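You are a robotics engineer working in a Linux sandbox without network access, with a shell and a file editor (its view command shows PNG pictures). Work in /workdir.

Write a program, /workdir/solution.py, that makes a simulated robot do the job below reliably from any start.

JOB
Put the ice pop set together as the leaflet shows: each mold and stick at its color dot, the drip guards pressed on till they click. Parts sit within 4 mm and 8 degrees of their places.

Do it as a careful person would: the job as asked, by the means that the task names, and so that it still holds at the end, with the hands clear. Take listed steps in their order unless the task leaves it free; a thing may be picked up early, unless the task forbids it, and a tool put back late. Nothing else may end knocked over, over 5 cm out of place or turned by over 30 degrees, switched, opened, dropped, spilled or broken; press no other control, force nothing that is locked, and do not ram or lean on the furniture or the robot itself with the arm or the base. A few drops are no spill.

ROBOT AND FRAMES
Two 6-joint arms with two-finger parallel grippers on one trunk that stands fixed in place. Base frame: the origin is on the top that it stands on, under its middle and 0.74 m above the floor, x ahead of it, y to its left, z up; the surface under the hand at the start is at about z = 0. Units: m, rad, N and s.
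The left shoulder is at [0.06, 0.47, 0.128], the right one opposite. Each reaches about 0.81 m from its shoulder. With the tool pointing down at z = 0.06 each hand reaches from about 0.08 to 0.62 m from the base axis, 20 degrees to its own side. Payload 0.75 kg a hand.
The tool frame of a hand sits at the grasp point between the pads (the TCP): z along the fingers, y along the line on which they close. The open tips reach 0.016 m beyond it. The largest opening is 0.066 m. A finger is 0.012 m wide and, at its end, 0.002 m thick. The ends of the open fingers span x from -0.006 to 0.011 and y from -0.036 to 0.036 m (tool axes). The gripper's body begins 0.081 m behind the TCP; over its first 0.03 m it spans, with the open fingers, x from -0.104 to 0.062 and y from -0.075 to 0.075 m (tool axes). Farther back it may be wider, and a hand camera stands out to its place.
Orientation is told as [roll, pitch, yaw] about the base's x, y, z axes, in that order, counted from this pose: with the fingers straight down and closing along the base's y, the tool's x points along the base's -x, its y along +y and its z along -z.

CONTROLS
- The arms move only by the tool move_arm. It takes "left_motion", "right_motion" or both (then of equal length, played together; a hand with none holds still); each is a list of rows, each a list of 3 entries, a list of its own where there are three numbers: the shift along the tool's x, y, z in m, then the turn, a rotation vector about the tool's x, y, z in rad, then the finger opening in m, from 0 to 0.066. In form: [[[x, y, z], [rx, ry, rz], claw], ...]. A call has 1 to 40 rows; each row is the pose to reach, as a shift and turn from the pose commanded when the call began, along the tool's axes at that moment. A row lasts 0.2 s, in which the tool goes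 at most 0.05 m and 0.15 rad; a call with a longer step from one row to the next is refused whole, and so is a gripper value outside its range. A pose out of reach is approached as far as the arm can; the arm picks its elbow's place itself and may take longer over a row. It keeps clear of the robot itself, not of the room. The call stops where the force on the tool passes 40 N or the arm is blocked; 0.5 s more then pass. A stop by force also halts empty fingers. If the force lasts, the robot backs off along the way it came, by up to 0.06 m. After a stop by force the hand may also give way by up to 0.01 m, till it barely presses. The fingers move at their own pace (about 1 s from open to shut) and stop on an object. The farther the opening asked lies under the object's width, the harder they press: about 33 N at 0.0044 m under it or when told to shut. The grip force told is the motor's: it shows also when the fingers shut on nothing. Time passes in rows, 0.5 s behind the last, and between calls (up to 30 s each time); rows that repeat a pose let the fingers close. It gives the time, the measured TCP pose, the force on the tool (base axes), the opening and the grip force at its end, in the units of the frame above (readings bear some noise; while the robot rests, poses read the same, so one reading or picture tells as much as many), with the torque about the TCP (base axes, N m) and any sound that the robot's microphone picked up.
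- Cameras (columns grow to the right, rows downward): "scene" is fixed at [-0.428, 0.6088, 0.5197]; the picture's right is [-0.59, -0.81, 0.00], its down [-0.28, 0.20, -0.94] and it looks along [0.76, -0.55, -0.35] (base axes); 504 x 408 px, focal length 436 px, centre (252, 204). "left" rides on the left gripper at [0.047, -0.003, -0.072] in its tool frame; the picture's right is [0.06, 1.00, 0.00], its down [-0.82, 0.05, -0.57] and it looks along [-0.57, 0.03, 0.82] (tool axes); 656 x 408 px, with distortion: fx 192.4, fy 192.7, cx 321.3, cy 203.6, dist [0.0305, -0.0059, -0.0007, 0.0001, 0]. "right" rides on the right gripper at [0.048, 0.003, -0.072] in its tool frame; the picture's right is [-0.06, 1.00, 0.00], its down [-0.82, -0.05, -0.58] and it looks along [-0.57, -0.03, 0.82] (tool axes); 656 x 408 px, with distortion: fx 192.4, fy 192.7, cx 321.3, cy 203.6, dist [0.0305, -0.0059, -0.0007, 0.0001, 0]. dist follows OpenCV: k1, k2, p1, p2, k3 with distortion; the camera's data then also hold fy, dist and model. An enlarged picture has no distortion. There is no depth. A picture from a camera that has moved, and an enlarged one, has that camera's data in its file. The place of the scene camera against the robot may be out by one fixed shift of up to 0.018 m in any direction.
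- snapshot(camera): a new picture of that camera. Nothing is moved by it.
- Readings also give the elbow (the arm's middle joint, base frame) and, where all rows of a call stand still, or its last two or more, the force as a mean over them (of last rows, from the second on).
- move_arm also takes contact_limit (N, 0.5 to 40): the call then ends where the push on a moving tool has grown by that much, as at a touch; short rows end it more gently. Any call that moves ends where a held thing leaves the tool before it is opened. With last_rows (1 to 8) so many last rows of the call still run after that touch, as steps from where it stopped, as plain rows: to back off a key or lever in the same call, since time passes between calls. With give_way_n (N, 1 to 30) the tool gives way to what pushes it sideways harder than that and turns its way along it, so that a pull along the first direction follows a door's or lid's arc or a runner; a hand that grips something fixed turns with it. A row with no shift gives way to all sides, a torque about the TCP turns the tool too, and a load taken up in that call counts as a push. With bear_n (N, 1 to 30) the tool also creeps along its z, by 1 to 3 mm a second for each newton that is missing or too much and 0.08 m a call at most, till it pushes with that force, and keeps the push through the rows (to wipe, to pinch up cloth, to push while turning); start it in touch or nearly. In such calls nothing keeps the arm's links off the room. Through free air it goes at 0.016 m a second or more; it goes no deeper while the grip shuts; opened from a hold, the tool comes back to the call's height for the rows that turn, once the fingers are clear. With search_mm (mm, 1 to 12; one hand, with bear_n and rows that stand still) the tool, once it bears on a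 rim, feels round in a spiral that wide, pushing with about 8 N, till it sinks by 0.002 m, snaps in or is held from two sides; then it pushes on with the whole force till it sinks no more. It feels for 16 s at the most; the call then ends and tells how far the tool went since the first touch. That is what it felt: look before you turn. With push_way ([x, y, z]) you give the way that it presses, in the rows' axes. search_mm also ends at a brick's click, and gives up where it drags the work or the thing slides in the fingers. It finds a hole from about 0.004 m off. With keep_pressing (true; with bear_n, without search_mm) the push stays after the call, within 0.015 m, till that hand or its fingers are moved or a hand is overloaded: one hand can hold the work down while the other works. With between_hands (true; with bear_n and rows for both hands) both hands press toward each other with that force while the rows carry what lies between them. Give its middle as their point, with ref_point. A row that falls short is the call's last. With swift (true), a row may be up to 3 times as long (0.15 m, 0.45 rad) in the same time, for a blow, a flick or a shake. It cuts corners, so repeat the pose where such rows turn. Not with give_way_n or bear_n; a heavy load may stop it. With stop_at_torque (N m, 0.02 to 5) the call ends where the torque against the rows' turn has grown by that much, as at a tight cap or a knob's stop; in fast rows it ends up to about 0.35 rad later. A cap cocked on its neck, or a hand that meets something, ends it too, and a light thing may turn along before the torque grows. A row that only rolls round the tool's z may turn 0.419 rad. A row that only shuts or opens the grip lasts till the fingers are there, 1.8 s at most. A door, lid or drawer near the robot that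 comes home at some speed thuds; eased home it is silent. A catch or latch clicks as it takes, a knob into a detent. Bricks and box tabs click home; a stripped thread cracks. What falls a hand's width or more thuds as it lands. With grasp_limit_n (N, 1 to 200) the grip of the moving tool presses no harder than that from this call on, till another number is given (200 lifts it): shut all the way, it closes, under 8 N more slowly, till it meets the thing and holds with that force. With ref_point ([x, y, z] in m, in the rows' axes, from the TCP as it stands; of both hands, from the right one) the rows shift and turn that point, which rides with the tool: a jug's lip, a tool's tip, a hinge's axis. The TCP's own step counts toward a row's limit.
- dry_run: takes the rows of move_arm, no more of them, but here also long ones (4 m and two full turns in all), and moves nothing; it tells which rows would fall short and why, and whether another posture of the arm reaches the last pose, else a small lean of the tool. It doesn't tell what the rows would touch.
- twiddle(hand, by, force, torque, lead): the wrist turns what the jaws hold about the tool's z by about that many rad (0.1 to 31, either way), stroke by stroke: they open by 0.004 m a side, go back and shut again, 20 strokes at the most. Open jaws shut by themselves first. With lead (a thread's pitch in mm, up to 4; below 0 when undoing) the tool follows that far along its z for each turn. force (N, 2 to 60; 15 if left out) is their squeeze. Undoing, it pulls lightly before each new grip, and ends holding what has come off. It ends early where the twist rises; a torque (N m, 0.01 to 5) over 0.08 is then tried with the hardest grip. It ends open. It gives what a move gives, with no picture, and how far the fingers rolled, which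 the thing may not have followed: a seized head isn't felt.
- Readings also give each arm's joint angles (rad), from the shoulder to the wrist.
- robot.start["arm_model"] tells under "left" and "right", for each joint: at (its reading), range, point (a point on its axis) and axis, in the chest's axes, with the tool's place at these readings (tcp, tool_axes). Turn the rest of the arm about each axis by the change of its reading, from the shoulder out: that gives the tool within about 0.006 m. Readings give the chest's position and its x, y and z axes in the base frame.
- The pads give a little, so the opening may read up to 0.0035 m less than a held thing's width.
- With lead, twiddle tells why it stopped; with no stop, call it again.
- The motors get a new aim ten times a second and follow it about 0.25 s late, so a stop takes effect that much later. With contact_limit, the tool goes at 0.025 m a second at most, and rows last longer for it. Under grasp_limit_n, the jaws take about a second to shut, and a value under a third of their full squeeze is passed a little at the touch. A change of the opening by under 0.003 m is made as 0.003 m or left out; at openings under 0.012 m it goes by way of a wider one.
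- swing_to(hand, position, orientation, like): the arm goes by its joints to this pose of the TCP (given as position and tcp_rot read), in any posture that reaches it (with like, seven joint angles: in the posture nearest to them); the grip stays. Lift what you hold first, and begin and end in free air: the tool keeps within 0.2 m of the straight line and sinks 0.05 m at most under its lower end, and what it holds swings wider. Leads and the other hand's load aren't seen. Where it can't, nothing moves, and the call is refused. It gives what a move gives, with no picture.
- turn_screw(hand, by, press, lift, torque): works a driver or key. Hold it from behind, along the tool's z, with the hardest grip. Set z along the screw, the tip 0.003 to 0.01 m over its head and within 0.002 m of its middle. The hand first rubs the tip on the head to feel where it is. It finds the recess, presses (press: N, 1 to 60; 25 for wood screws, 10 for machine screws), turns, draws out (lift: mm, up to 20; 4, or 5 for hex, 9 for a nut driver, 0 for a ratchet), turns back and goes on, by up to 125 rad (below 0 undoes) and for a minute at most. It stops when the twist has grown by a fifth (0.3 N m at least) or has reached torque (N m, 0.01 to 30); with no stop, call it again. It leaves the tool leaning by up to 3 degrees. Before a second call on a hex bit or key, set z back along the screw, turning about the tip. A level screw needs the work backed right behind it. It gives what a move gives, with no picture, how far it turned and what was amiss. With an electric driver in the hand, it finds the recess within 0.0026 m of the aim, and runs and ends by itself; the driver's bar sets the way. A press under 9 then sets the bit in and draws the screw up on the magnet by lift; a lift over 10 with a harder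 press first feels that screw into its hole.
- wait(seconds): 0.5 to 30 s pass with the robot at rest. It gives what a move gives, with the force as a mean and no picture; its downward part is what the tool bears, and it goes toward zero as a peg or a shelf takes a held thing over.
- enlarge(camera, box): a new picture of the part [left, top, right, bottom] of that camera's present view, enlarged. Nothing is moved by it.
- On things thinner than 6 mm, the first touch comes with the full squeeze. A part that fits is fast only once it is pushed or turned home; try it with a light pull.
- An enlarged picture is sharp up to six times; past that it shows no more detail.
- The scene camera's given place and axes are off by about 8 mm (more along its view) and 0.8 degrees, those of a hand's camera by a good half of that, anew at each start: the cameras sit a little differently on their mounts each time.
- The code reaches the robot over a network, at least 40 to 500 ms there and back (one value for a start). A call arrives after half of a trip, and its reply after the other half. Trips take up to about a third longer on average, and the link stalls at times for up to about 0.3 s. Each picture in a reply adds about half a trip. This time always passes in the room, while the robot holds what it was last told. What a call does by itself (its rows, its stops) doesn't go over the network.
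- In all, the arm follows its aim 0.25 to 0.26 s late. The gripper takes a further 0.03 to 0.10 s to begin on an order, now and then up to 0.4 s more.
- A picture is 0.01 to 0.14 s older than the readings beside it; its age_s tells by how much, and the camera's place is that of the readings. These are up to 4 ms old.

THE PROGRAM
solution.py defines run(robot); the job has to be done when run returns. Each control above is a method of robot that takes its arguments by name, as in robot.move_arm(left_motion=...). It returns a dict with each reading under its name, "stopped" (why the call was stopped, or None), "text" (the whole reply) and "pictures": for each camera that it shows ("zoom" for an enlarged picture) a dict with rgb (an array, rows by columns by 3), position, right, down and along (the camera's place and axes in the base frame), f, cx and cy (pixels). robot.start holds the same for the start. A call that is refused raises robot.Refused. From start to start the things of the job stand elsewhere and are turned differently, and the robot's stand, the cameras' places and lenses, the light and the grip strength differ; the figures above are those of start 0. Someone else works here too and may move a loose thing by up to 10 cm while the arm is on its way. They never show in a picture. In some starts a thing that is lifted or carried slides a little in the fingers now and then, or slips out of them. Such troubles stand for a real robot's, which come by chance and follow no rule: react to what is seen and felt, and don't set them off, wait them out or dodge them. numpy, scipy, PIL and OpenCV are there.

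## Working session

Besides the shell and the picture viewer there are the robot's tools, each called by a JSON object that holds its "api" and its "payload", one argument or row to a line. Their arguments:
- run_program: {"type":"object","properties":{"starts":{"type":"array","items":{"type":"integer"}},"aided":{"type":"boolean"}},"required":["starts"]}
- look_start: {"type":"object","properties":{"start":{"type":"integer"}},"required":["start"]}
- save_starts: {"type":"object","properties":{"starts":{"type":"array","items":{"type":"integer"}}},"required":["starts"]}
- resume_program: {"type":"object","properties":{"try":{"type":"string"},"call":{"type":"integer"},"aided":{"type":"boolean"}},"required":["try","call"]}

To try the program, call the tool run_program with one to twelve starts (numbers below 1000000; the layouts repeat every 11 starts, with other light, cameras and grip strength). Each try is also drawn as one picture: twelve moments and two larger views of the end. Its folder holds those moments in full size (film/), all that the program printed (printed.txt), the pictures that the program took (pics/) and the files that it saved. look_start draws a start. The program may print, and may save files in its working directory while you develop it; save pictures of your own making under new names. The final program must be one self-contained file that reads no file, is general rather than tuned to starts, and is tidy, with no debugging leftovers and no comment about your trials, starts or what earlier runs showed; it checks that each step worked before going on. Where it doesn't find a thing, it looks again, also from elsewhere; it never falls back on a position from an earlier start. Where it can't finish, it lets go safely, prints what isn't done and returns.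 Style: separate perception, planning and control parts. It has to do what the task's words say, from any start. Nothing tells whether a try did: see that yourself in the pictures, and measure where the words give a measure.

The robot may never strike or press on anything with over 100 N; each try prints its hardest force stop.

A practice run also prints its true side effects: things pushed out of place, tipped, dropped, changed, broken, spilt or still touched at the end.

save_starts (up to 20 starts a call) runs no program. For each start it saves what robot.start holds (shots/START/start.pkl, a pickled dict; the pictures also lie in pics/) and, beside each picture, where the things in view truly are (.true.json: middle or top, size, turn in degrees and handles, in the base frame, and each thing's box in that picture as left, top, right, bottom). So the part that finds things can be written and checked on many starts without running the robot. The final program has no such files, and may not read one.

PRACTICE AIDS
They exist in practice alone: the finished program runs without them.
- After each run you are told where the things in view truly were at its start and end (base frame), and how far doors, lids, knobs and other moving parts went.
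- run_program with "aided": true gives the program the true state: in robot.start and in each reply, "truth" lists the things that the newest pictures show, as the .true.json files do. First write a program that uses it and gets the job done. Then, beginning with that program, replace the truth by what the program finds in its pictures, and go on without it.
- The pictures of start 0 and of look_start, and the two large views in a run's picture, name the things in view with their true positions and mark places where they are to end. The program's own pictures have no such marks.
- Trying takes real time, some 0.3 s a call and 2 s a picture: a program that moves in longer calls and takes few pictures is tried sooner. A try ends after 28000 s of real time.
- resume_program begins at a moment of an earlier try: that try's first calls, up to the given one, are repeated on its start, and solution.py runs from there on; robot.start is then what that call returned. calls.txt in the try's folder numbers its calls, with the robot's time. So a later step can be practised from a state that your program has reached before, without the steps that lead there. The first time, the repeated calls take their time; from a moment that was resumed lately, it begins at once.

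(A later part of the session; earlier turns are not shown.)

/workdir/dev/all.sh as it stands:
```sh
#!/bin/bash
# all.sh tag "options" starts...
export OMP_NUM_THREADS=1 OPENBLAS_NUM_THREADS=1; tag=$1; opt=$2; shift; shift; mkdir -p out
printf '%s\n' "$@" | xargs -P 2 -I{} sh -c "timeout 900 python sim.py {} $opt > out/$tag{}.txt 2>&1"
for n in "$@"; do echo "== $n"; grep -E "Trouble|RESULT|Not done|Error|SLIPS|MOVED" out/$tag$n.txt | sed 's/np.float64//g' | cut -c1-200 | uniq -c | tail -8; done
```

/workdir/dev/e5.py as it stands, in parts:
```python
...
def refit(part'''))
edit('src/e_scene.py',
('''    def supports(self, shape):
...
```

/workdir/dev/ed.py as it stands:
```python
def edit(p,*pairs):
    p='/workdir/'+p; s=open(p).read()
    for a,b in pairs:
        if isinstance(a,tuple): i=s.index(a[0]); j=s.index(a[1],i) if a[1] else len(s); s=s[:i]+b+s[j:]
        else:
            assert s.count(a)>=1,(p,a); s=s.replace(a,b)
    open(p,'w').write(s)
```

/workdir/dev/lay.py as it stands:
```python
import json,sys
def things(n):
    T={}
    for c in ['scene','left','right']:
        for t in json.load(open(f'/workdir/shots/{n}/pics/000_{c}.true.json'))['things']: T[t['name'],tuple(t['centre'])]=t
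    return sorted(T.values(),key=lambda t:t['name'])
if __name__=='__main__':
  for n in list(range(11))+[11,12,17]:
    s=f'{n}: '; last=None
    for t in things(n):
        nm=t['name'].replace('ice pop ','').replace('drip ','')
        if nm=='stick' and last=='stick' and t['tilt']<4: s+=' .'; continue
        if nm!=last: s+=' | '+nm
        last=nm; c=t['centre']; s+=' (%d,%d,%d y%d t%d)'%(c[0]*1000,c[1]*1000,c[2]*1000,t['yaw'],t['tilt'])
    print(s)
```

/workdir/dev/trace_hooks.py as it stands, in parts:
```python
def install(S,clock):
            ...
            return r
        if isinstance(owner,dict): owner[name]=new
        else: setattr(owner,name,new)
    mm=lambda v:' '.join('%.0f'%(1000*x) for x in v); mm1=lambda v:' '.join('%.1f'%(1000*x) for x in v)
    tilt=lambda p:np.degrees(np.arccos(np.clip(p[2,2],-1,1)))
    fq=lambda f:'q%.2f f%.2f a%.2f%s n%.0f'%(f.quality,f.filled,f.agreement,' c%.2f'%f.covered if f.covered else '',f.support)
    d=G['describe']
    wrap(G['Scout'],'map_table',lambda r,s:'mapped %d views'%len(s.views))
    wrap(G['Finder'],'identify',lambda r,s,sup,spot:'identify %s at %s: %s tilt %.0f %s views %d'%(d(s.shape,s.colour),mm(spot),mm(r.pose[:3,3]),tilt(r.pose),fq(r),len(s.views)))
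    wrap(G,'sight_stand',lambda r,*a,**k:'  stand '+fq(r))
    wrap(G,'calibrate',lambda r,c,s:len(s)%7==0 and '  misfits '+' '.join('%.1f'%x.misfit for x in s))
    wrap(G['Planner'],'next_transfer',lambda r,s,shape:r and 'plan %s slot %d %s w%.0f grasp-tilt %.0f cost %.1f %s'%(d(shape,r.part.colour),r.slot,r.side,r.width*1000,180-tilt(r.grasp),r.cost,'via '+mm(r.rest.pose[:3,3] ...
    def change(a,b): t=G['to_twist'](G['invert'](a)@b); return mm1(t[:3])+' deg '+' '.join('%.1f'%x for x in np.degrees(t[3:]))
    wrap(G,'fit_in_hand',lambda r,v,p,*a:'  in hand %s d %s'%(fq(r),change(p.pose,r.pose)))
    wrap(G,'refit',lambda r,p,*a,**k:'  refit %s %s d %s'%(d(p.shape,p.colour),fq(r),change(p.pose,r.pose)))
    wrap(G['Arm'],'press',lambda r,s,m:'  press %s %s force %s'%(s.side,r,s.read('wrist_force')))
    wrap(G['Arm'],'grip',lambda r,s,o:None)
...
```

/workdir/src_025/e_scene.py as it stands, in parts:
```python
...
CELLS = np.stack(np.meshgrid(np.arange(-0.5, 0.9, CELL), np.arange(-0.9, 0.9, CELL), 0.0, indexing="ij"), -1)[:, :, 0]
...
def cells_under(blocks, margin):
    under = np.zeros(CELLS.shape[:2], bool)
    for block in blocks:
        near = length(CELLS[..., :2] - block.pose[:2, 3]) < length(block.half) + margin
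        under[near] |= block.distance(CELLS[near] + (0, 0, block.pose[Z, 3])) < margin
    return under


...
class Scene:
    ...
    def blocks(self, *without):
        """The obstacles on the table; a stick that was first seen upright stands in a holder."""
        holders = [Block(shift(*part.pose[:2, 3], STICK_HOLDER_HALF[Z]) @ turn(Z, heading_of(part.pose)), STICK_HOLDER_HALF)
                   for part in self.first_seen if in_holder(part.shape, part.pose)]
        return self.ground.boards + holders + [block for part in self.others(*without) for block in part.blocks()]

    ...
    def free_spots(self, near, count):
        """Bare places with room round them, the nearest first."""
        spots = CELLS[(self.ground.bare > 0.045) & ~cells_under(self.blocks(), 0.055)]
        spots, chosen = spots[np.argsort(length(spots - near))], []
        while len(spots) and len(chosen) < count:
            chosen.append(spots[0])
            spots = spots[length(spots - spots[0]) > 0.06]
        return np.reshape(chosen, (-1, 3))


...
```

```bash
cd /workdir/dev; PYTHONPATH=. python /tmp/e1.py && python ../build.py && sed -n '/^class Job/,$p' ../src/j_job.py | head -72; grep -n "fit_in_hand\|identify(" *.py | grep -v "^sol.py\|^t[0-9]" | cut -c1-160
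```

```text
2314 lines
class Job:
    """Goes through the leaflet's steps, always on from what is known to be done."""
    MOST_MOVES, MOST_TROUBLES = 140, 15

    def __init__(self, robot):
        self.arms = Arms(robot)
        self.scene, self.planner = self.arms.scene, self.arms.planner
        self.scout = Scout(self.arms)
        self.worker = Worker(self.arms, self.scout)
        self.mapped, self.checked, self.handy = False, False, SIDES[0]
        self.presses, self.draws, self.dead_ends, self.most_done = [0] * 4, 0, 0, 0

    def unfinished(self, shape):
        return [slot for slot in range(4) if not self.scene.seated(shape, slot)]

    def advance(self):
        """Does the next thing; tells whether there is any point in going on."""
        scene = self.scene
        if not self.mapped:
            self.scout.map_table()
            self.mapped = True
        if scene.stand is None:
            self.scout.find_stand()
        if not scene.dots:
            self.scout.calibrate()
        if self.scout.mapping:
            self.scout.take_stock((MOLD, STICK, GUARD), rounds=0)
        if self.arms.carried:
            self.scout.take_stock(list(STEPS)[:list(STEPS).index(self.arms.carried.part.shape)], rounds=0)
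            self.worker.unload()
            return True
        for slot in range(4):
            if scene.seated(GUARD, slot) and slot not in scene.clicked and self.presses[slot] < 3:
                self.presses[slot] += 1
                self.worker.press(slot, self.handy)
                return True
        for shape in STEPS:
            if self.unfinished(shape):
                self.checked = False
                return self.fetch(shape)
        self.checked, checked = True, self.checked
        if not checked:
            self.check_set()
        return not checked

    def fetch(self, shape):
        """Picks up the next part of a shape; tells whether there is any point in going on."""
        self.scout.take_stock([shape], rounds=2)
        if not self.unfinished(shape) or shape is MOLD and self.free_a_mold():
            return True
        transfer = self.planner.next_transfer(shape)
        if transfer is None:
            self.dead_ends += 1
            for part in [part for part in self.scene.parts if part.shape is shape and not part.fixed]:
                self.scout.lose(part)
            for arm in self.arms:
                arm.record.unreached.clear()
            return self.dead_ends < 4
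        self.handy = transfer.side
        self.worker.pick(transfer)
        return True

    def free_a_mold(self):
        """Draws out a mold that lies where it cannot be gripped; tells whether there was one."""
        for part in self.scene.parts:
            plan = part.shape is MOLD and self.draws < 4 and self.planner.draw_out(part)
            if plan:
                self.draws += 1
                self.worker.draw_out(part, *plan)
                return True
        return False

e2.py:60:(("def fit_in_hand(",None),'''def follow_blade(view, stick, pads):
e2.py:80:def fit_in_hand(view, part, pads, known):
e4.py:17:("    def identify(self",'''    def best_fit(self, pose, spread, frame=None):
e4.py:21:    def identify(self'''),
e5.py:16:    fits = [sight_stand(view, finder.identify(supports, spot).pose) for spot in finder.spots(supports)[:2]]
e5.py:40:            fit = finder.identify(self.scene.supports(shape), spot)
e6.py:22:def fit_in_hand(view, part, pads, known):
sol_prev.py:811:    def identify(self, supports, spot):
sol_prev.py:846:    fits = [sight_stand(view, finder.identify(supports, spot).pose) for spot in finder.spots(supports)[:2]]
sol_prev.py:904:def fit_in_hand(view, part, pads, known):
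sol_prev.py:1928:                fit = finder.identify(self.scene.supports(shape), spot)
sol_prev.py:2077:        fit = fit_in_hand(view, part, tool @ PAD, self.scene.parts if lowered else self.scene.others(self.scene.stand))
trace_hooks.py:22:    wrap(G,'fit_in_hand',lambda r,v,p,*a:'  in hand %s d %s'%(fq(r),change(p.pose,r.pose)))
trace_hooks.py:31:    wrap(G,'fit_in_hand',lambda r,v,p,pads,known,*a,**k:note('hand',r,[v],pack(p),known,pads=pads))
```

```bash
cd /workdir/dev; sed -i "s/lambda r,s,sup,spot:/lambda r,s,sup,spot,*a:/g" trace_hooks.py; ./all.sh a "" 0 3 10 9 6 2
```

```text
== 0
      1 RESULT good 12/12 clock 1049 pics 115 calls 297 hits {'left load table': (-0.4), 'right load table': (-0.5)} real 114 s (sim 19)
== 3
      1 RESULT good 12/12 clock 991 pics 107 calls 281 hits {'right load table': (-1.2)} real 119 s (sim 18)
== 10
      1 RESULT good 12/12 clock 1123 pics 119 calls 311 hits {'left load table': (-1.0)} real 110 s (sim 19)
== 9
      1 RESULT good 12/12 clock 1052 pics 114 calls 295 hits {'left load table': (-0.4), 'right load table': (-0.7)} real 107 s (sim 19)
== 6
      2 Trouble: the right arm has no free way.
      5 Trouble: the left arm has no free way.
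      1 RESULT good 12/12 clock 1252 pics 132 calls 361 hits {'left hand orange mold': (-11.3), 'left load table': (-0.9), 'left load block5': (-2.4)} real 132 s (sim 20)
== 2
      1 RESULT good 12/12 clock 1074 pics 115 calls 298 hits {'right load table': (-1.5)} real 95 s (sim 16)
```

```bash
cd /workdir/dev; grep -n -B3 -A1 "no free way" out/a6.txt | cut -c1-170 | head -70
```

```text
99-   [sim  537] rested green mold [-0.165 -0.015  0.044] low -0.6 tilt 0
100- 543   refit green mold q0.91 f0.99 a0.74 c1.00 n105 d -0.1 -0.1 0.7 deg 0.0 0.3 -0.0 
101- 543 plan green mold slot 2 right w28 grasp-tilt 0 cost 0.2  
102:Trouble: the right arm has no free way.
103- 549 plan green mold slot 2 right w28 grasp-tilt 0 cost 1.4  
104:Trouble: the right arm has no free way.
105- 549 plan green mold slot 2 left w50 grasp-tilt 30 cost 1.9  
106- 558   refit green mold q0.88 f0.99 a0.74 c1.00 n133 d 0.1 0.1 -0.0 deg -0.0 0.0 0.1 
107-   [sim  564] left grips green mold [-0.165 -0.015  0.044] w 48 off -0.5 lean 30
108:Trouble: the left arm has no free way.
109:Trouble: the left arm has no free way.
110:Trouble: the left arm has no free way.
111:Trouble: the left arm has no free way.
112:Trouble: the left arm has no free way.
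113- 585   in hand q0.91 f0.99 a0.71 c0.99 n214 d -0.2 0.4 0.0 deg -0.2 0.4 0.3 
```

```bash
cd /workdir/dev; sed -n 88,140p out/a6.txt | cut -c1-170; sed -n 1,60p sim.py | cut -c1-220; tail -30 sim.py | cut -c1-220
```

```text
 478   refit stand q0.98 f0.95 a0.64 c1.00 n319 d -0.0 0.0 0.1 deg 0.1 0.0 -0.0 
 484   in hand q0.96 f0.99 a0.66 c1.00 n137 d 0.0 0.0 -0.0 deg 0.0 -0.0 -0.0 
   [sim  485] seated orange mold [ 0.  -0.1  0.1] tilt 0.0
 491   refit stand q0.95 f0.96 a0.67 c1.00 n372 d 0.0 -0.1 0.1 deg 0.1 0.0 0.0 
 491   refit orange mold q0.95 f0.99 a0.74 c1.00 n114 d -0.0 0.4 -0.6 deg 0.3 -0.0 -0.1 
 491 plan green mold slot 2 left w50 grasp-tilt 65 cost 3.4 via -165 -15 44 
 502   refit green mold q0.92 f0.99 a0.74 c1.00 n104 d -1.3 0.4 0.4 deg -0.1 -1.4 -1.1 
   [sim  509] left grips green mold [-0.118  0.321  0.012] w 49 off -0.0 lean 22
 522   in hand q0.96 f0.99 a0.73 c1.00 n143 d -0.0 0.1 -0.1 deg -0.4 0.3 0.1 
 532   in hand q0.96 f0.99 a0.74 c1.00 n143 d 0.0 0.0 0.0 deg 0.0 0.1 0.0 
 536   in hand q0.97 f0.99 a0.74 c1.00 n144 d 0.3 0.0 0.1 deg -0.0 -0.3 -0.0 
   [sim  537] rested green mold [-0.165 -0.015  0.044] low -0.6 tilt 0
 543   refit green mold q0.91 f0.99 a0.74 c1.00 n105 d -0.1 -0.1 0.7 deg 0.0 0.3 -0.0 
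 543 plan green mold slot 2 right w28 grasp-tilt 0 cost 0.2  
Trouble: the right arm has no free way.
 549 plan green mold slot 2 right w28 grasp-tilt 0 cost 1.4  
Trouble: the right arm has no free way.
 549 plan green mold slot 2 left w50 grasp-tilt 30 cost 1.9  
 558   refit green mold q0.88 f0.99 a0.74 c1.00 n133 d 0.1 0.1 -0.0 deg -0.0 0.0 0.1 
   [sim  564] left grips green mold [-0.165 -0.015  0.044] w 48 off -0.5 lean 30
Trouble: the left arm has no free way.
Trouble: the left arm has no free way.
Trouble: the left arm has no free way.
Trouble: the left arm has no free way.
Trouble: the left arm has no free way.
 585   in hand q0.91 f0.99 a0.71 c0.99 n214 d -0.2 0.4 0.0 deg -0.2 0.4 0.3 
 595   in hand q0.92 f0.99 a0.71 c0.98 n217 d 0.0 0.0 -0.0 deg 0.0 0.0 0.0 
 599   in hand q0.92 f0.99 a0.71 c0.99 n216 d 0.0 -0.0 -0.0 deg 0.0 -0.0 0.1 
   [sim  599] rested green mold [0.196 0.051 0.044] low -0.2 tilt 0
 606   refit green mold q0.92 f0.99 a0.74 c1.00 n140 d 0.2 0.0 -0.1 deg -0.0 0.0 0.1 
 606 plan green mold slot 2 right w28 grasp-tilt 0 cost 0.2  
 618   refit green mold q0.97 f0.99 a0.73 c1.00 n117 d -0.3 0.4 -0.4 deg 0.0 -0.0 -0.1 
   [sim  625] right grips green mold [0.196 0.051 0.044] w 25 off 0.0 lean 0
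 636   in hand q0.97 f0.99 a0.71 c0.97 n161 d -0.0 -0.2 0.5 deg 0.1 0.0 -0.1 
 636   refit stand q0.96 f0.95 a0.65 c1.00 n346 d 0.0 0.1 0.0 deg 0.0 -0.1 -0.0 
 646   in hand q0.97 f0.99 a0.71 c0.96 n161 d 0.0 -0.0 0.0 deg -0.0 -0.0 -0.0 
 646   refit stand q0.97 f0.95 a0.62 c1.00 n309 d 0.0 0.0 0.1 deg 0.0 -0.1 0.0 
 653   in hand q0.97 f0.99 a0.66 c0.99 n144 d 0.0 0.0 -0.0 deg 0.0 -0.0 -0.0 
   [sim  653] seated green mold [-0.1 -0.1  0.1] tilt 0.0
 659   refit stand q0.94 f0.96 a0.67 c1.00 n339 d -0.0 -0.0 0.1 deg 0.0 0.0 0.0 
 659   refit green mold q0.95 f0.99 a0.73 c1.00 n114 d 0.0 0.4 -0.5 deg 0.2 0.0 0.1 
 659 plan blue mold slot 3 left w50 grasp-tilt 65 cost 3.7 via 195 50 44 
 672   refit blue mold q0.95 f0.99 a0.74 c1.00 n108 d -0.5 -0.3 0.4 deg 0.1 -0.9 0.6 
   [sim  679] left grips blue mold [0.126 0.137 0.012] w 47 off 0.0 lean 22
 691   in hand q0.95 f0.99 a0.71 c1.00 n98 d -0.7 -0.2 0.3 deg -0.3 0.2 0.2 
 702   in hand q0.96 f0.99 a0.71 c1.00 n99 d 0.2 0.0 -0.2 deg 0.0 -0.2 0.2 
 706   in hand q0.96 f0.99 a0.70 c1.00 n99 d 0.0 0.0 -0.0 deg -0.0 -0.1 0.1 
   [sim  706] rested blue mold [0.196 0.05  0.044] low -0.0 tilt 1
 712   refit blue mold q0.95 f0.99 a0.70 c1.00 n107 d 0.2 -0.1 0.1 deg -0.0 0.1 -0.4 
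 712 plan blue mold slot 3 right w28 grasp-tilt 0 cost 0.1  
 727   refit blue mold q0.93 f0.99 a0.73 c1.00 n112 d 0.3 0.6 -0.4 deg -0.0 0.0 0.1 
   [sim  733] right grips blue mold [0.196 0.05  0.044] w 26 off 0.3 lean 0
 745   in hand q0.97 f0.99 a0.71 c0.98 n157 d 0.1 -0.2 0.4 deg 0.0 0.0 -0.1 
"""offline stand-in: kinematics with play, ray-cast pictures, collision reports. usage: sim.py start [key=value...]"""
import pickle, sys, time, numpy as np, cv2, sol as S
from sol import shift, turn, invert, X, Y, Z, MM, DEG, place_points, length
from lay import things
from scipy.spatial import ConvexHull
from scipy.spatial.transform import Rotation
np.set_printoptions(precision=3,suppress=True,linewidth=170)
class Refused(Exception): pass
RGB={S.WHITE:(215,215,212),S.RED:(190,35,35),S.ORANGE:(235,120,30),S.GREEN:(60,160,50),S.BLUE:(35,100,200),S.WOOD:(200,155,100),S.DARK:(22,22,22)}
def planes(c): return np.unique(ConvexHull(c).equations.round(6),axis=0)
def bcorners(b): return np.vstack([S.rounded_outline(b.half[0],b.half[1],max(b.radius,1e-4),z,3) for z in(-b.half[2],b.half[2])])
def inrect(p,hx,hy,r): 
    x,y=np.abs(p[:,0])-hx+r,np.abs(p[:,1])-hy+r; return np.hypot(np.maximum(x,0),np.maximum(y,0))<=r
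class Sim:
    Refused=Refused
    def __init__(s,n,seed=0,move=0,slip=0,slide=0,jitter=0):
        s.rng=rng=np.random.default_rng(n+1000*seed); s.opt=dict(move=move,slip=slip,slide=slide)
        st=pickle.load(open(f'/workdir/shots/{n%11}/start.pkl','rb')); s.r={k:v for k,v in st.items() if k!='pictures'}; s.start=st
        s.room=shift(-.115,-.18)@turn(Z,41*DEG) if n%11==6 else np.eye(4); T=things(n%11); s.parts=[]; s.fixed=[]; s.dots=[S.RED,S.ORANGE,S.GREEN,S.BLUE]
        if n%11==6: T.append(dict(name='mold board',centre=[-.02,.168,.012],yaw=-49,tilt=0))
        cols={k:list(rng.permutation(s.dots)) for k in('mold','stick')}
        for t in T:
            nm=t['name'].split()[-1]; c=np.array(t['centre']); P=shift(*c)@turn(Z,t['yaw']*DEG); F=shift(*c[:2])@turn(Z,t['yaw']*DEG)
            if nm=='stand':
                if jitter: P=shift(*rng.normal(0,.01,2))@P@turn(Z,rng.uniform(-.3,.3)+np.pi*rng.integers(2))
                s.stand=S.Part(S.STAND,S.WHITE,P); s.parts.append(s.stand)
            elif nm=='mold':
                O=[P@turn(X if 0.02<c[2]<.024 and t['tilt']==88 else Y,t['tilt']*DEG*g) for g in rng.permutation([-1,1])]
                if 60<t['tilt']<85: b=[np.array(u['centre']) for u in T if ('stand' if n%11==10 else 'mold board') in u['name']][0]; O.sort(key=lambda o:o[:2,2]@(c-b)[:2])
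                s.parts.append(S.Part(S.MOLD,cols[nm].pop(),O[0]))
            elif nm=='guard':
                b=[np.array(u['centre']) for u in T if 'stick board' in u['name']][0]
                s.parts.append(S.Part(S.GUARD,S.WHITE,max((P@turn(Y if t['tilt']>25 else X,t['tilt']*DEG*g) for g in (-1,1)),key=lambda o:o[:2,2]@(c-b)[:2])))
            elif nm=='stick': s.parts.append(S.Part(S.STICK,cols[nm].pop(),P)); s.fixed.append((S.Block(F@shift(z=.0215),(.013,.013,.0215)),S.WOOD))
            elif nm=='leaflet': s.leaflet=(F,np.array([(x,y,z) for x in(-.21,.21) for y,z in((-.0965,0),(.0965,0),(0,.265))]))
            elif t['name']=='mold board':
                s.fixed+=[(S.Block(F@shift(z=.004),(.085,.105,.004),.01),S.WOOD)]+[(S.Block(F@h,(.0175,.0285,.012)),S.WOOD) for h in S.MOLD_HOLDERS]
            else: s.fixed.append((S.Block(F@shift(z=.004),(.12,.1,.004),.01),S.WOOD))
        s.fixed+=[(b,S.DARK) for b in S.FIXED_BLOCKS]; s.solids=[(b.pose,bcorners(b),planes(bcorners(b)),c) for b,c in s.fixed]+[(*s.leaflet,planes(s.leaflet[1]),S.WHITE)]
        s.cmd={}; s.q={}; s.cal={}; s.open={}; s.held={}; s.slack={}
        for h in S.SIDES:
            s.cmd[h]=S.make_pose(Rotation.from_euler('xyz',s.r[h+'_tcp_rot']).as_matrix(),s.r[h+'_position'])@S.POINTING_DOWN
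            s.q[h]=np.array(s.r[h+'_joint angles'])[[0,1,3,4,5,6]]*S.JOINT_SIGNS[h]; s.slack[h]=s.q[h].copy(); s.open[h]=.066; s.held[h]=None
            s.cal[h]=S.Calibration(h,invert(s.cmd[h])@S.camera_pose(st['pictures'][h]),None,rng.normal(0,.8,18)*S.Calibration.SPREAD*np.r_[[1]*12,[.3]*6])
        s.clock=0; s.pics=0; s.calls=0; s.hits={}; s.clicked=set(); s.force={h:0 for h in S.SIDES}; s.moved=0; s.spent=0; s.last=[]
    def say(s,*a): print('   [sim %4.0f]'%s.clock,*a)
    def reply(s,**k):
        for h in S.SIDES:
            q=s.q[h]; T=S.tool_pose(h,q); s.r[h+'_joint angles']=list(np.insert(q*S.JOINT_SIGNS[h],2,0).round(3)); s.r[h+'_position']=list(T[:3,3].round(4)); s.r[h+'_tcp_rot']=list(Rotation.from_matrix((T@S.POINTING_DOWN
            s.r[h+'_opening']=s.open[h]; s.r[h+'_wrist_force']=[0,0,s.force[h]+4]
        s.calls+=1; s.clock+=.8; return {**s.r,'text':'','stopped':None,**k}
    def swing_to(s,hand,position,orientation,like):
        s.cmd[hand]=S.make_pose(Rotation.from_euler('xyz',orientation).as_matrix(),position)@S.POINTING_DOWN; s.drive(hand,s.cmd[hand]); return s.reply()
    def drive(s,h,T):
        c=S.solve_joints(h,T)
        if not np.all((c>np.array([-3.05,-1.81,.03,-3.05,-1.83,-3.05]))&(c<np.array([3.05,1.22,3.1,3.05,2.199,3.05]))): return False
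        if min(b.distance(place_points(T,S.HAND_HULL)).min() for b in S.KEEP_OUT[3:])<-.005: return False
        g=S.gravity_load(h,s.q[h]); half=1e-3*(np.array([2.4,8,6,1.7,2.2,3])+np.array([0,1.5,0,0,0,0])*np.abs(g)); c=c-1e-3*(np.array([0,-2,-3,0,1,0])+np.array([0,-3.6,0,-14,-2,0])*g)
        s.slack[h]=np.clip(s.slack[h],c-half,c+half); s.q[h]=s.slack[h]+s.rng.normal(0,2e-4,6); s.force[h]=0; return True
    def tool(s,h): return s.cal[h].tool(s.q[h])
                q=place_points(invert(C)@T,c)
                if q[:,2].max()<.003: continue
                px=f*q[:,:2]/np.maximum(q[:,2:],.003)+(cx,cy); x0,y0=np.clip(px.min(0)-1,0,(656,408)).astype(int); x1,y1=np.clip(px.max(0)+2,0,(656,408)).astype(int)
                if x1<=x0 or y1<=y0: continue
                d=D[y0:y1,x0:x1]@T[:3,:3].astype(np.float32); e=(o-T[:3,3])@T[:3,:3]; den=d@pl[:,:3].T.astype(np.float32); t=-(pl[:,:3]@e+pl[:,3]).astype(np.float32)/den
                tin=np.where(den<0,t,-9); i=tin.argmax(-1); tin=tin.max(-1); m=(tin<np.where(den>0,t,9).min(-1))&(tin>0)&(tin<depth[y0:y1,x0:x1])
                n=pl[i[m],:3]; colr=np.array(RGB[col],float)*(.68+.32*(n@T[:3,:3].T@np.array([.4,.3,.86])))[:,None]; p=e+d[m]*tin[m][:,None]; up=n[:,2]>.99
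                if sh and sh[0] is S.STAND:
                    colr*=.85
                    for x,dc in zip(S.SLOT_X,s.dots): colr[up&inrect(p-(x,S.SLOT_Y,0),.012,.023,.0045)]*=.5; colr[up&inrect(p-(x,S.DOT_Y,0),.0078,.0078,.0078)]=RGB[dc]
                if sh and sh[0] is S.MOLD: colr[up&inrect(p,.012,.023,.0035)]*=.4
                if sh==(S.GUARD,0):
                    w=up&inrect(p,.0156,.0266,.0044); p2=p+d[m]*(-.0076/d[m][:,2:]); fl=inrect(p2,.0154,.0265,.0044); colr[w&~fl]*=.7; colr[w&fl]*=.88; colr[w&inrect(p2,.0027,.0072,.0005)]*=.3
                im[y0:y1,x0:x1][m]=colr; depth[y0:y1,x0:x1][m]=tin[m]
        im=np.clip(cv2.GaussianBlur(im,(0,0),.8)+s.rng.normal(0,1.5,im.shape),0,255).astype(np.uint8); N=S.tool_pose(h,s.q[h])@s.cal[h].mount
        s.pics+=1; s.clock+=2.3; s.last=s.last[-11:]+[im]; s.spent+=time.time()-t0
        return dict(pictures=dict(zoom=dict(rgb=im,f=f,cx=cx,cy=cy,position=N[:3,3],right=N[:3,0],down=N[:3,1],along=N[:3,2])))
    def report(s):
        good=0
        for p in s.parts:
            if p.shape is not S.STAND and s.seat(p) is not None and S.sits(p.pose,s.seat(p),.004,8*DEG):
                i=np.argmin(np.abs(S.SLOT_X-(invert(s.stand.pose)@p.pose)[0,3])); good+=(p in s.clicked) if p.shape is S.GUARD else p.colour==s.dots[i]
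        return 'RESULT good %d/12 clock %.0f pics %d calls %d hits %s'%(good,s.clock,s.pics,s.calls,{k:round(v*1000,1) for k,v in s.hits.items() if v<-.0003})
if __name__=='__main__':
    import trace_hooks
    sim=Sim(int(sys.argv[1]),**{a.split('=')[0]:eval(a.split('=')[1]) for a in sys.argv[2:]}); t=time.time(); trace_hooks.install(S,lambda:sim.clock)
    try: S.run(sim)
    finally:
        print(sim.report(),'real %.0f s (sim %.0f)'%(time.time()-t,sim.spent)); from plot import grid
        grid([cv2.resize(i,None,fx=.55,fy=.55) for i in sim.last],4,'/workdir/pics/sim.png')
```

```bash
cd /workdir/dev; cat > /tmp/e2.py <<'E'
from ed import edit
edit('src/e_scene.py',
('''        """Bare places with room round them, the nearest first."""
        spots = CELLS[(self.ground.bare > 0.045) & ~cells_under(self.blocks(), 0.055)]''',
'''        """Bare places ahead of the trunk with room round them, the nearest first."""
        spots = CELLS[(self.ground.bare > 0.045) & ~cells_under(self.blocks(), 0.055) & (CELLS[..., X] > 0)]'''))
edit('src/j_job.py',("MOST_MOVES, MOST_TROUBLES = 140, 15","MOST_MOVES, MOST_TROUBLES = 140, 18"))
E
PYTHONPATH=. python /tmp/e2.py && python ../build.py && ./all.sh a "" 6 4 && ./all.sh b "move=1 slip=0.003 slide=0.01 jitter=1 seed=1" 6 8; cd ..; ./mk.sh; rm -rf src_026; cp -r src src_026
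```

```text
2314 lines
== 6
      1 RESULT good 12/12 clock 1204 pics 127 calls 340 hits {'left hand orange mold': (-11.3), 'left load table': (-0.9), 'left load block5': (-2.4)} real 141 s (sim 24)
== 4
      1 RESULT good 12/12 clock 1054 pics 113 calls 295 hits {'left load table': (-0.3), 'left load stand': (-8.6)} real 106 s (sim 19)
== 6
      1    [sim  332] MOVED green mold [ 0.056 -0.029  0.023]
      1 Trouble: the right arm has no free way.
      1 Not done: no mold sits at the green dot; no drip guard sits at the red dot; no drip guard sits at the orange dot; no drip guard sits at the green dot; no drip guard sits at the blue dot; no stick sits
      1 RESULT good 3/12 clock 726 pics 87 calls 168 hits {'left hand leaflet': (-4.8), 'right hand green mold': (-2.2), 'left load table': (-0.4)} real 118 s (sim 14)
== 8
      1    [sim  309] MOVED orange mold [0.302 0.422 0.012]
      1 Trouble: the orange mold is not where it was.
      1 Trouble: the left arm cannot reach that far.
      1 RESULT good 12/12 clock 1219 pics 131 calls 343 hits {'left load table': (-0.3), 'right load table': (-0.9)} real 134 s (sim 23)
2314 lines
```

```bash
cd /workdir/dev; grep -n -B6 -A6 "load stand\|HIT" out/a4.txt | cut -c1-170 | head -40; echo; grep -v "refit\|in hand" out/b6.txt | sed -n '22,80p' | cut -c1-170; sed -n 60,82p sim.py | cut -c1-260
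```

```text
68-   [sim  439] seated blue mold [ 0.1 -0.3  0. ] tilt 0.1
69- 445   refit stand q0.85 f0.96 a0.62 c1.00 n263 d -0.0 0.0 0.0 deg 0.1 -0.1 -0.0 
70- 445   refit blue mold q0.92 f0.99 a0.74 c1.00 n111 d -0.0 0.2 -0.5 deg -0.0 -0.0 0.1 
71- 445 plan orange mold slot 1 left w50 grasp-tilt 42 cost 3.1 via 375 -35 44 
72- 458   refit orange mold q0.89 f0.99 a0.74 c1.00 n129 d 0.1 -0.3 0.3 deg 0.0 0.2 -0.2 
73-   [sim  464] left grips orange mold [0.238 0.081 0.026] w 49 off -0.0 lean 26
74:   [sim  464] HIT left load stand -7.8 mm
75- 480   in hand q0.91 f0.99 a0.74 c1.00 n184 d -0.7 -0.2 0.4 deg -0.5 -0.2 0.4 
76- 490   in hand q0.93 f0.99 a0.74 c1.00 n186 d 0.0 -0.0 -0.0 deg 0.0 0.0 0.0 
77- 494   in hand q0.92 f0.99 a0.75 c1.00 n186 d 0.1 0.0 0.0 deg 0.0 -0.1 0.1 
78-   [sim  494] rested orange mold [ 0.375 -0.035  0.044] low -0.3 tilt 0
79- 500   refit orange mold q0.94 f0.99 a0.74 c1.00 n146 d 0.3 0.0 0.1 deg -0.0 0.1 -0.0 
80- 500 plan orange mold slot 1 right w28 grasp-tilt 0 cost 0.1  
--
210-1050   refit orange stick q0.87 f0.90 a0.17 c1.00 n36 d -0.1 0.3 -0.3 deg -0.0 -0.0 -0.3 
211-1050   refit stand q0.84 f0.97 a0.53 c1.00 n163 d -0.0 0.0 0.1 deg 0.1 0.0 -0.0 
212-1050   refit green stick q0.93 f0.97 a0.47 c1.00 n39 d 0.0 -0.2 -0.3 deg 0.0 0.0 0.9 
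213-1050   refit stand q0.87 f0.97 a0.53 c1.00 n169 d 0.0 -0.0 0.2 deg 0.1 0.0 -0.0 
214-1050   refit red stick q0.93 f0.97 a0.45 c1.00 n42 d 0.1 0.0 -0.4 deg -0.0 -0.0 -0.7 
215-The ice pop set is put together.
216:RESULT good 12/12 clock 1054 pics 113 calls 295 hits {'left load table': np.float64(-0.3), 'left load stand': np.float64(-8.6)} real 106 s (sim 19)

 216   stand q0.97 f0.98 a0.70 c1.00 n459 
 216   misfits 0.5 0.2 0.2 0.7 0.6 0.4 0.5 0.3 0.3 0.3 0.2 0.4 0.3 0.5 
 230 identify red mold at -136 125 44: -137 127 52 tilt 0 q0.99 f1.00 a0.83 c0.96 n283 views 2 (2.2s)
 242 identify orange mold at -116 323 12: -119 321 11 tilt 88 q0.99 f1.00 a0.81 c1.00 n233 views 2 (2.1s)
 260 identify green mold at 66 35 44: 51 47 22 tilt 88 q0.93 f1.00 a0.81 c0.98 n246 views 2 (2.1s)
 271 identify blue mold at 128 137 12: 126 136 11 tilt 88 q0.95 f0.98 a0.81 c0.99 n268 views 2 (2.0s)
 286 identify red stick at 440 -285 64: 441 -287 63 tilt 0 q0.92 f0.86 a0.70 c0.96 n127 views 2 
 291 identify orange stick at 400 -240 64: 401 -240 64 tilt 0 q0.94 f0.87 a0.73 c0.99 n136 views 2 
 303 identify green stick at 320 -145 64: 319 -144 63 tilt 0 q0.94 f0.86 a0.73 c0.96 n117 views 2 
 303 identify blue stick at 360 -190 64: 359 -191 64 tilt 0 q0.91 f0.85 a0.70 c0.99 n142 views 2 (1.6s)
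 309 identify drip guard at 281 -264 17: 279 -260 18 tilt 0 q0.98 f1.00 a0.87 c0.99 n425 views 2 (3.5s)
 309 identify drip guard at 205 -229 20: 206 -226 17 tilt 0 q0.98 f1.00 a0.87 c1.00 n373 views 2 (3.3s)
 318 identify drip guard at 316 -304 17: 319 -307 18 tilt 0 q0.95 f1.00 a0.87 c0.99 n406 views 2 (3.3s)
 324 identify drip guard at 360 -354 20: 360 -355 18 tilt 0 q0.97 f1.00 a0.87 c0.99 n412 views 2 (3.8s)
   [sim  332] MOVED green mold [ 0.056 -0.029  0.023]
   [sim  336] HIT right hand green mold -1.3 mm
 364 identify green mold at 64 -11 44: 56 -30 22 tilt 88 q0.82 f0.99 a0.77 c0.98 n235 views 2 (2.6s)
 364 plan red mold slot 0 right w28 grasp-tilt 52 cost 1.9  
Trouble: the right arm has no free way.
 369 plan red mold slot 0 left w50 grasp-tilt 42 cost 2.5  
   [sim  383] left grips red mold [-0.137  0.127  0.053] w 48 off 0.5 lean 42
   [sim  414] seated red mold [ 0.3 -0.3 -0. ] tilt 0.3
 420 plan blue mold slot 3 left w50 grasp-tilt 65 cost 3.2  (1.7s)
   [sim  435] left grips blue mold [0.126 0.137 0.012] w 49 off 0.0 lean 22
   [sim  440] slides
   [sim  470] rested blue mold [0.209 0.101 0.012] low -0.3 tilt 88
 476 plan blue mold slot 3 left w50 grasp-tilt 65 cost 2.9  
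   [sim  487] left grips blue mold [0.209 0.101 0.012] w 48 off 0.5 lean 22
   [sim  495] slides
   [sim  517] seated blue mold [ 0.4 -0.1 -0. ] tilt 1.5
 523 plan orange mold slot 1 left w50 grasp-tilt 90 cost 22.7 via 170 195 12 (2.5s)
   [sim  538] left grips orange mold [-0.118  0.321  0.012] w 49 off 0.0 lean 3
   [sim  565] rested orange mold [0.169 0.195 0.012] low -0.4 tilt 87
 571 plan orange mold slot 1 left w50 grasp-tilt 65 cost 3.1 via 190 60 44 
   [sim  587] left grips orange mold [0.169 0.195 0.012] w 49 off 0.0 lean 22
   [sim  616] rested orange mold [0.189 0.061 0.044] low -0.2 tilt 0
 622 plan orange mold slot 1 right w28 grasp-tilt 0 cost 0.1  
   [sim  641] right grips orange mold [0.189 0.061 0.044] w 25 off 0.0 lean 0
   [sim  673] seated orange mold [-0.  -0.5  0.1] tilt 0.1
 691 identify green mold at 60 -9 44: 57 -29 22 tilt 87 q0.97 f1.00 a0.79 c0.99 n213 views 2 (2.3s)
 704 identify green mold at 60 -9 44: 57 -29 22 tilt 87 q0.96 f1.00 a0.79 c0.98 n212 views 2 (2.2s)
 717 identify green mold at 60 -9 44: 57 -29 22 tilt 88 q0.97 f1.00 a0.79 c0.98 n213 views 2 (2.2s)
Not done: no mold sits at the green dot; no drip guard sits at the red dot; no drip guard sits at the orange dot; no drip guard sits at the green dot; no drip guard sits 
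RESULT good 3/12 clock 726 pics 87 calls 168 hits {'left hand leaflet': np.float64(-4.8), 'right hand green mold': np.float64(-2.2), 'left load table': np.float64(-0.4)} 
    def tool(s,h): return s.cal[h].tool(s.q[h])
    def hit(s,what,d):
        if d<-.0003 and d<s.hits.get(what,0)-.001: s.say('HIT',what,'%.1f mm'%(d*1000))
        s.hits[what]=min(d,s.hits.get(what,0))
    def collide(s,h):
        T=s.tool(h); sp=S.hand_spheres(s.open[h]); H=place_points(T,sp[:,:3]); held=s.held[h] and s.held[h][0]; sets=[('hand',H)]
        if held: held.pose=T@s.held[h][1]; sets.append(('load',place_points(held.pose,np.vstack([held.shape.filling,held.shape.corners[::4]]))))
        o=[x for x in S.SIDES if x!=h][0]; heard=''
        for nm,P in sets:
            s.hit(f'{h} {nm} table',P[:,2].min()); s.hit(f'{h} {nm} wall',(.81-place_points(invert(s.room),P)[:,0]).min())
            L=s.solids[-1]; s.hit(f'{h} {nm} leaflet',(place_points(invert(L[0]),P)@L[2][:,:3].T+L[2][:,3]).max(1).min())
            for i,b in enumerate([b for b,c in s.fixed]+S.arm_blocks(s.cal[o],s.q[o])):
                if nm=='load' and length(held.pose[:2,3]-s.held[h][2][:2])<.004: continue
                if length(b.pose[:3,3]-T[:3,3])<.3+length(b.half): s.hit(f'{h} {nm} block{i}',b.distance(P).min())
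            for p in s.parts:
                if p is held or length(p.pose[:3,3]-T[:3,3])>.3: continue
                Q=place_points(invert(p.pose),P)
                if nm=='load':
                    if p.shape is S.STAND and held.shape is S.MOLD: Q=Q[~np.any([inrect(Q-(x,S.SLOT_Y,0),.012,.023,.002) for x in S.SLOT_X],0)]
                    if p.shape is S.MOLD: Q=Q[~inrect(Q,.012,.023,.002)]
                    if p.shape is S.GUARD: Q=Q[~(inrect(Q,.0027,.0072,1e-4)|(inrect(Q,.0156,.0266,.004)&(Q[:,2]>.0005)))]
                elif p.shape is S.GUARD and not held and s.open[h]<.015:
                    ins=inrect(Q,.0156,.0266,.004); d=S.TRAY_FLOOR-Q[ins,2].min(initial=1); Q=Q[~ins]
```

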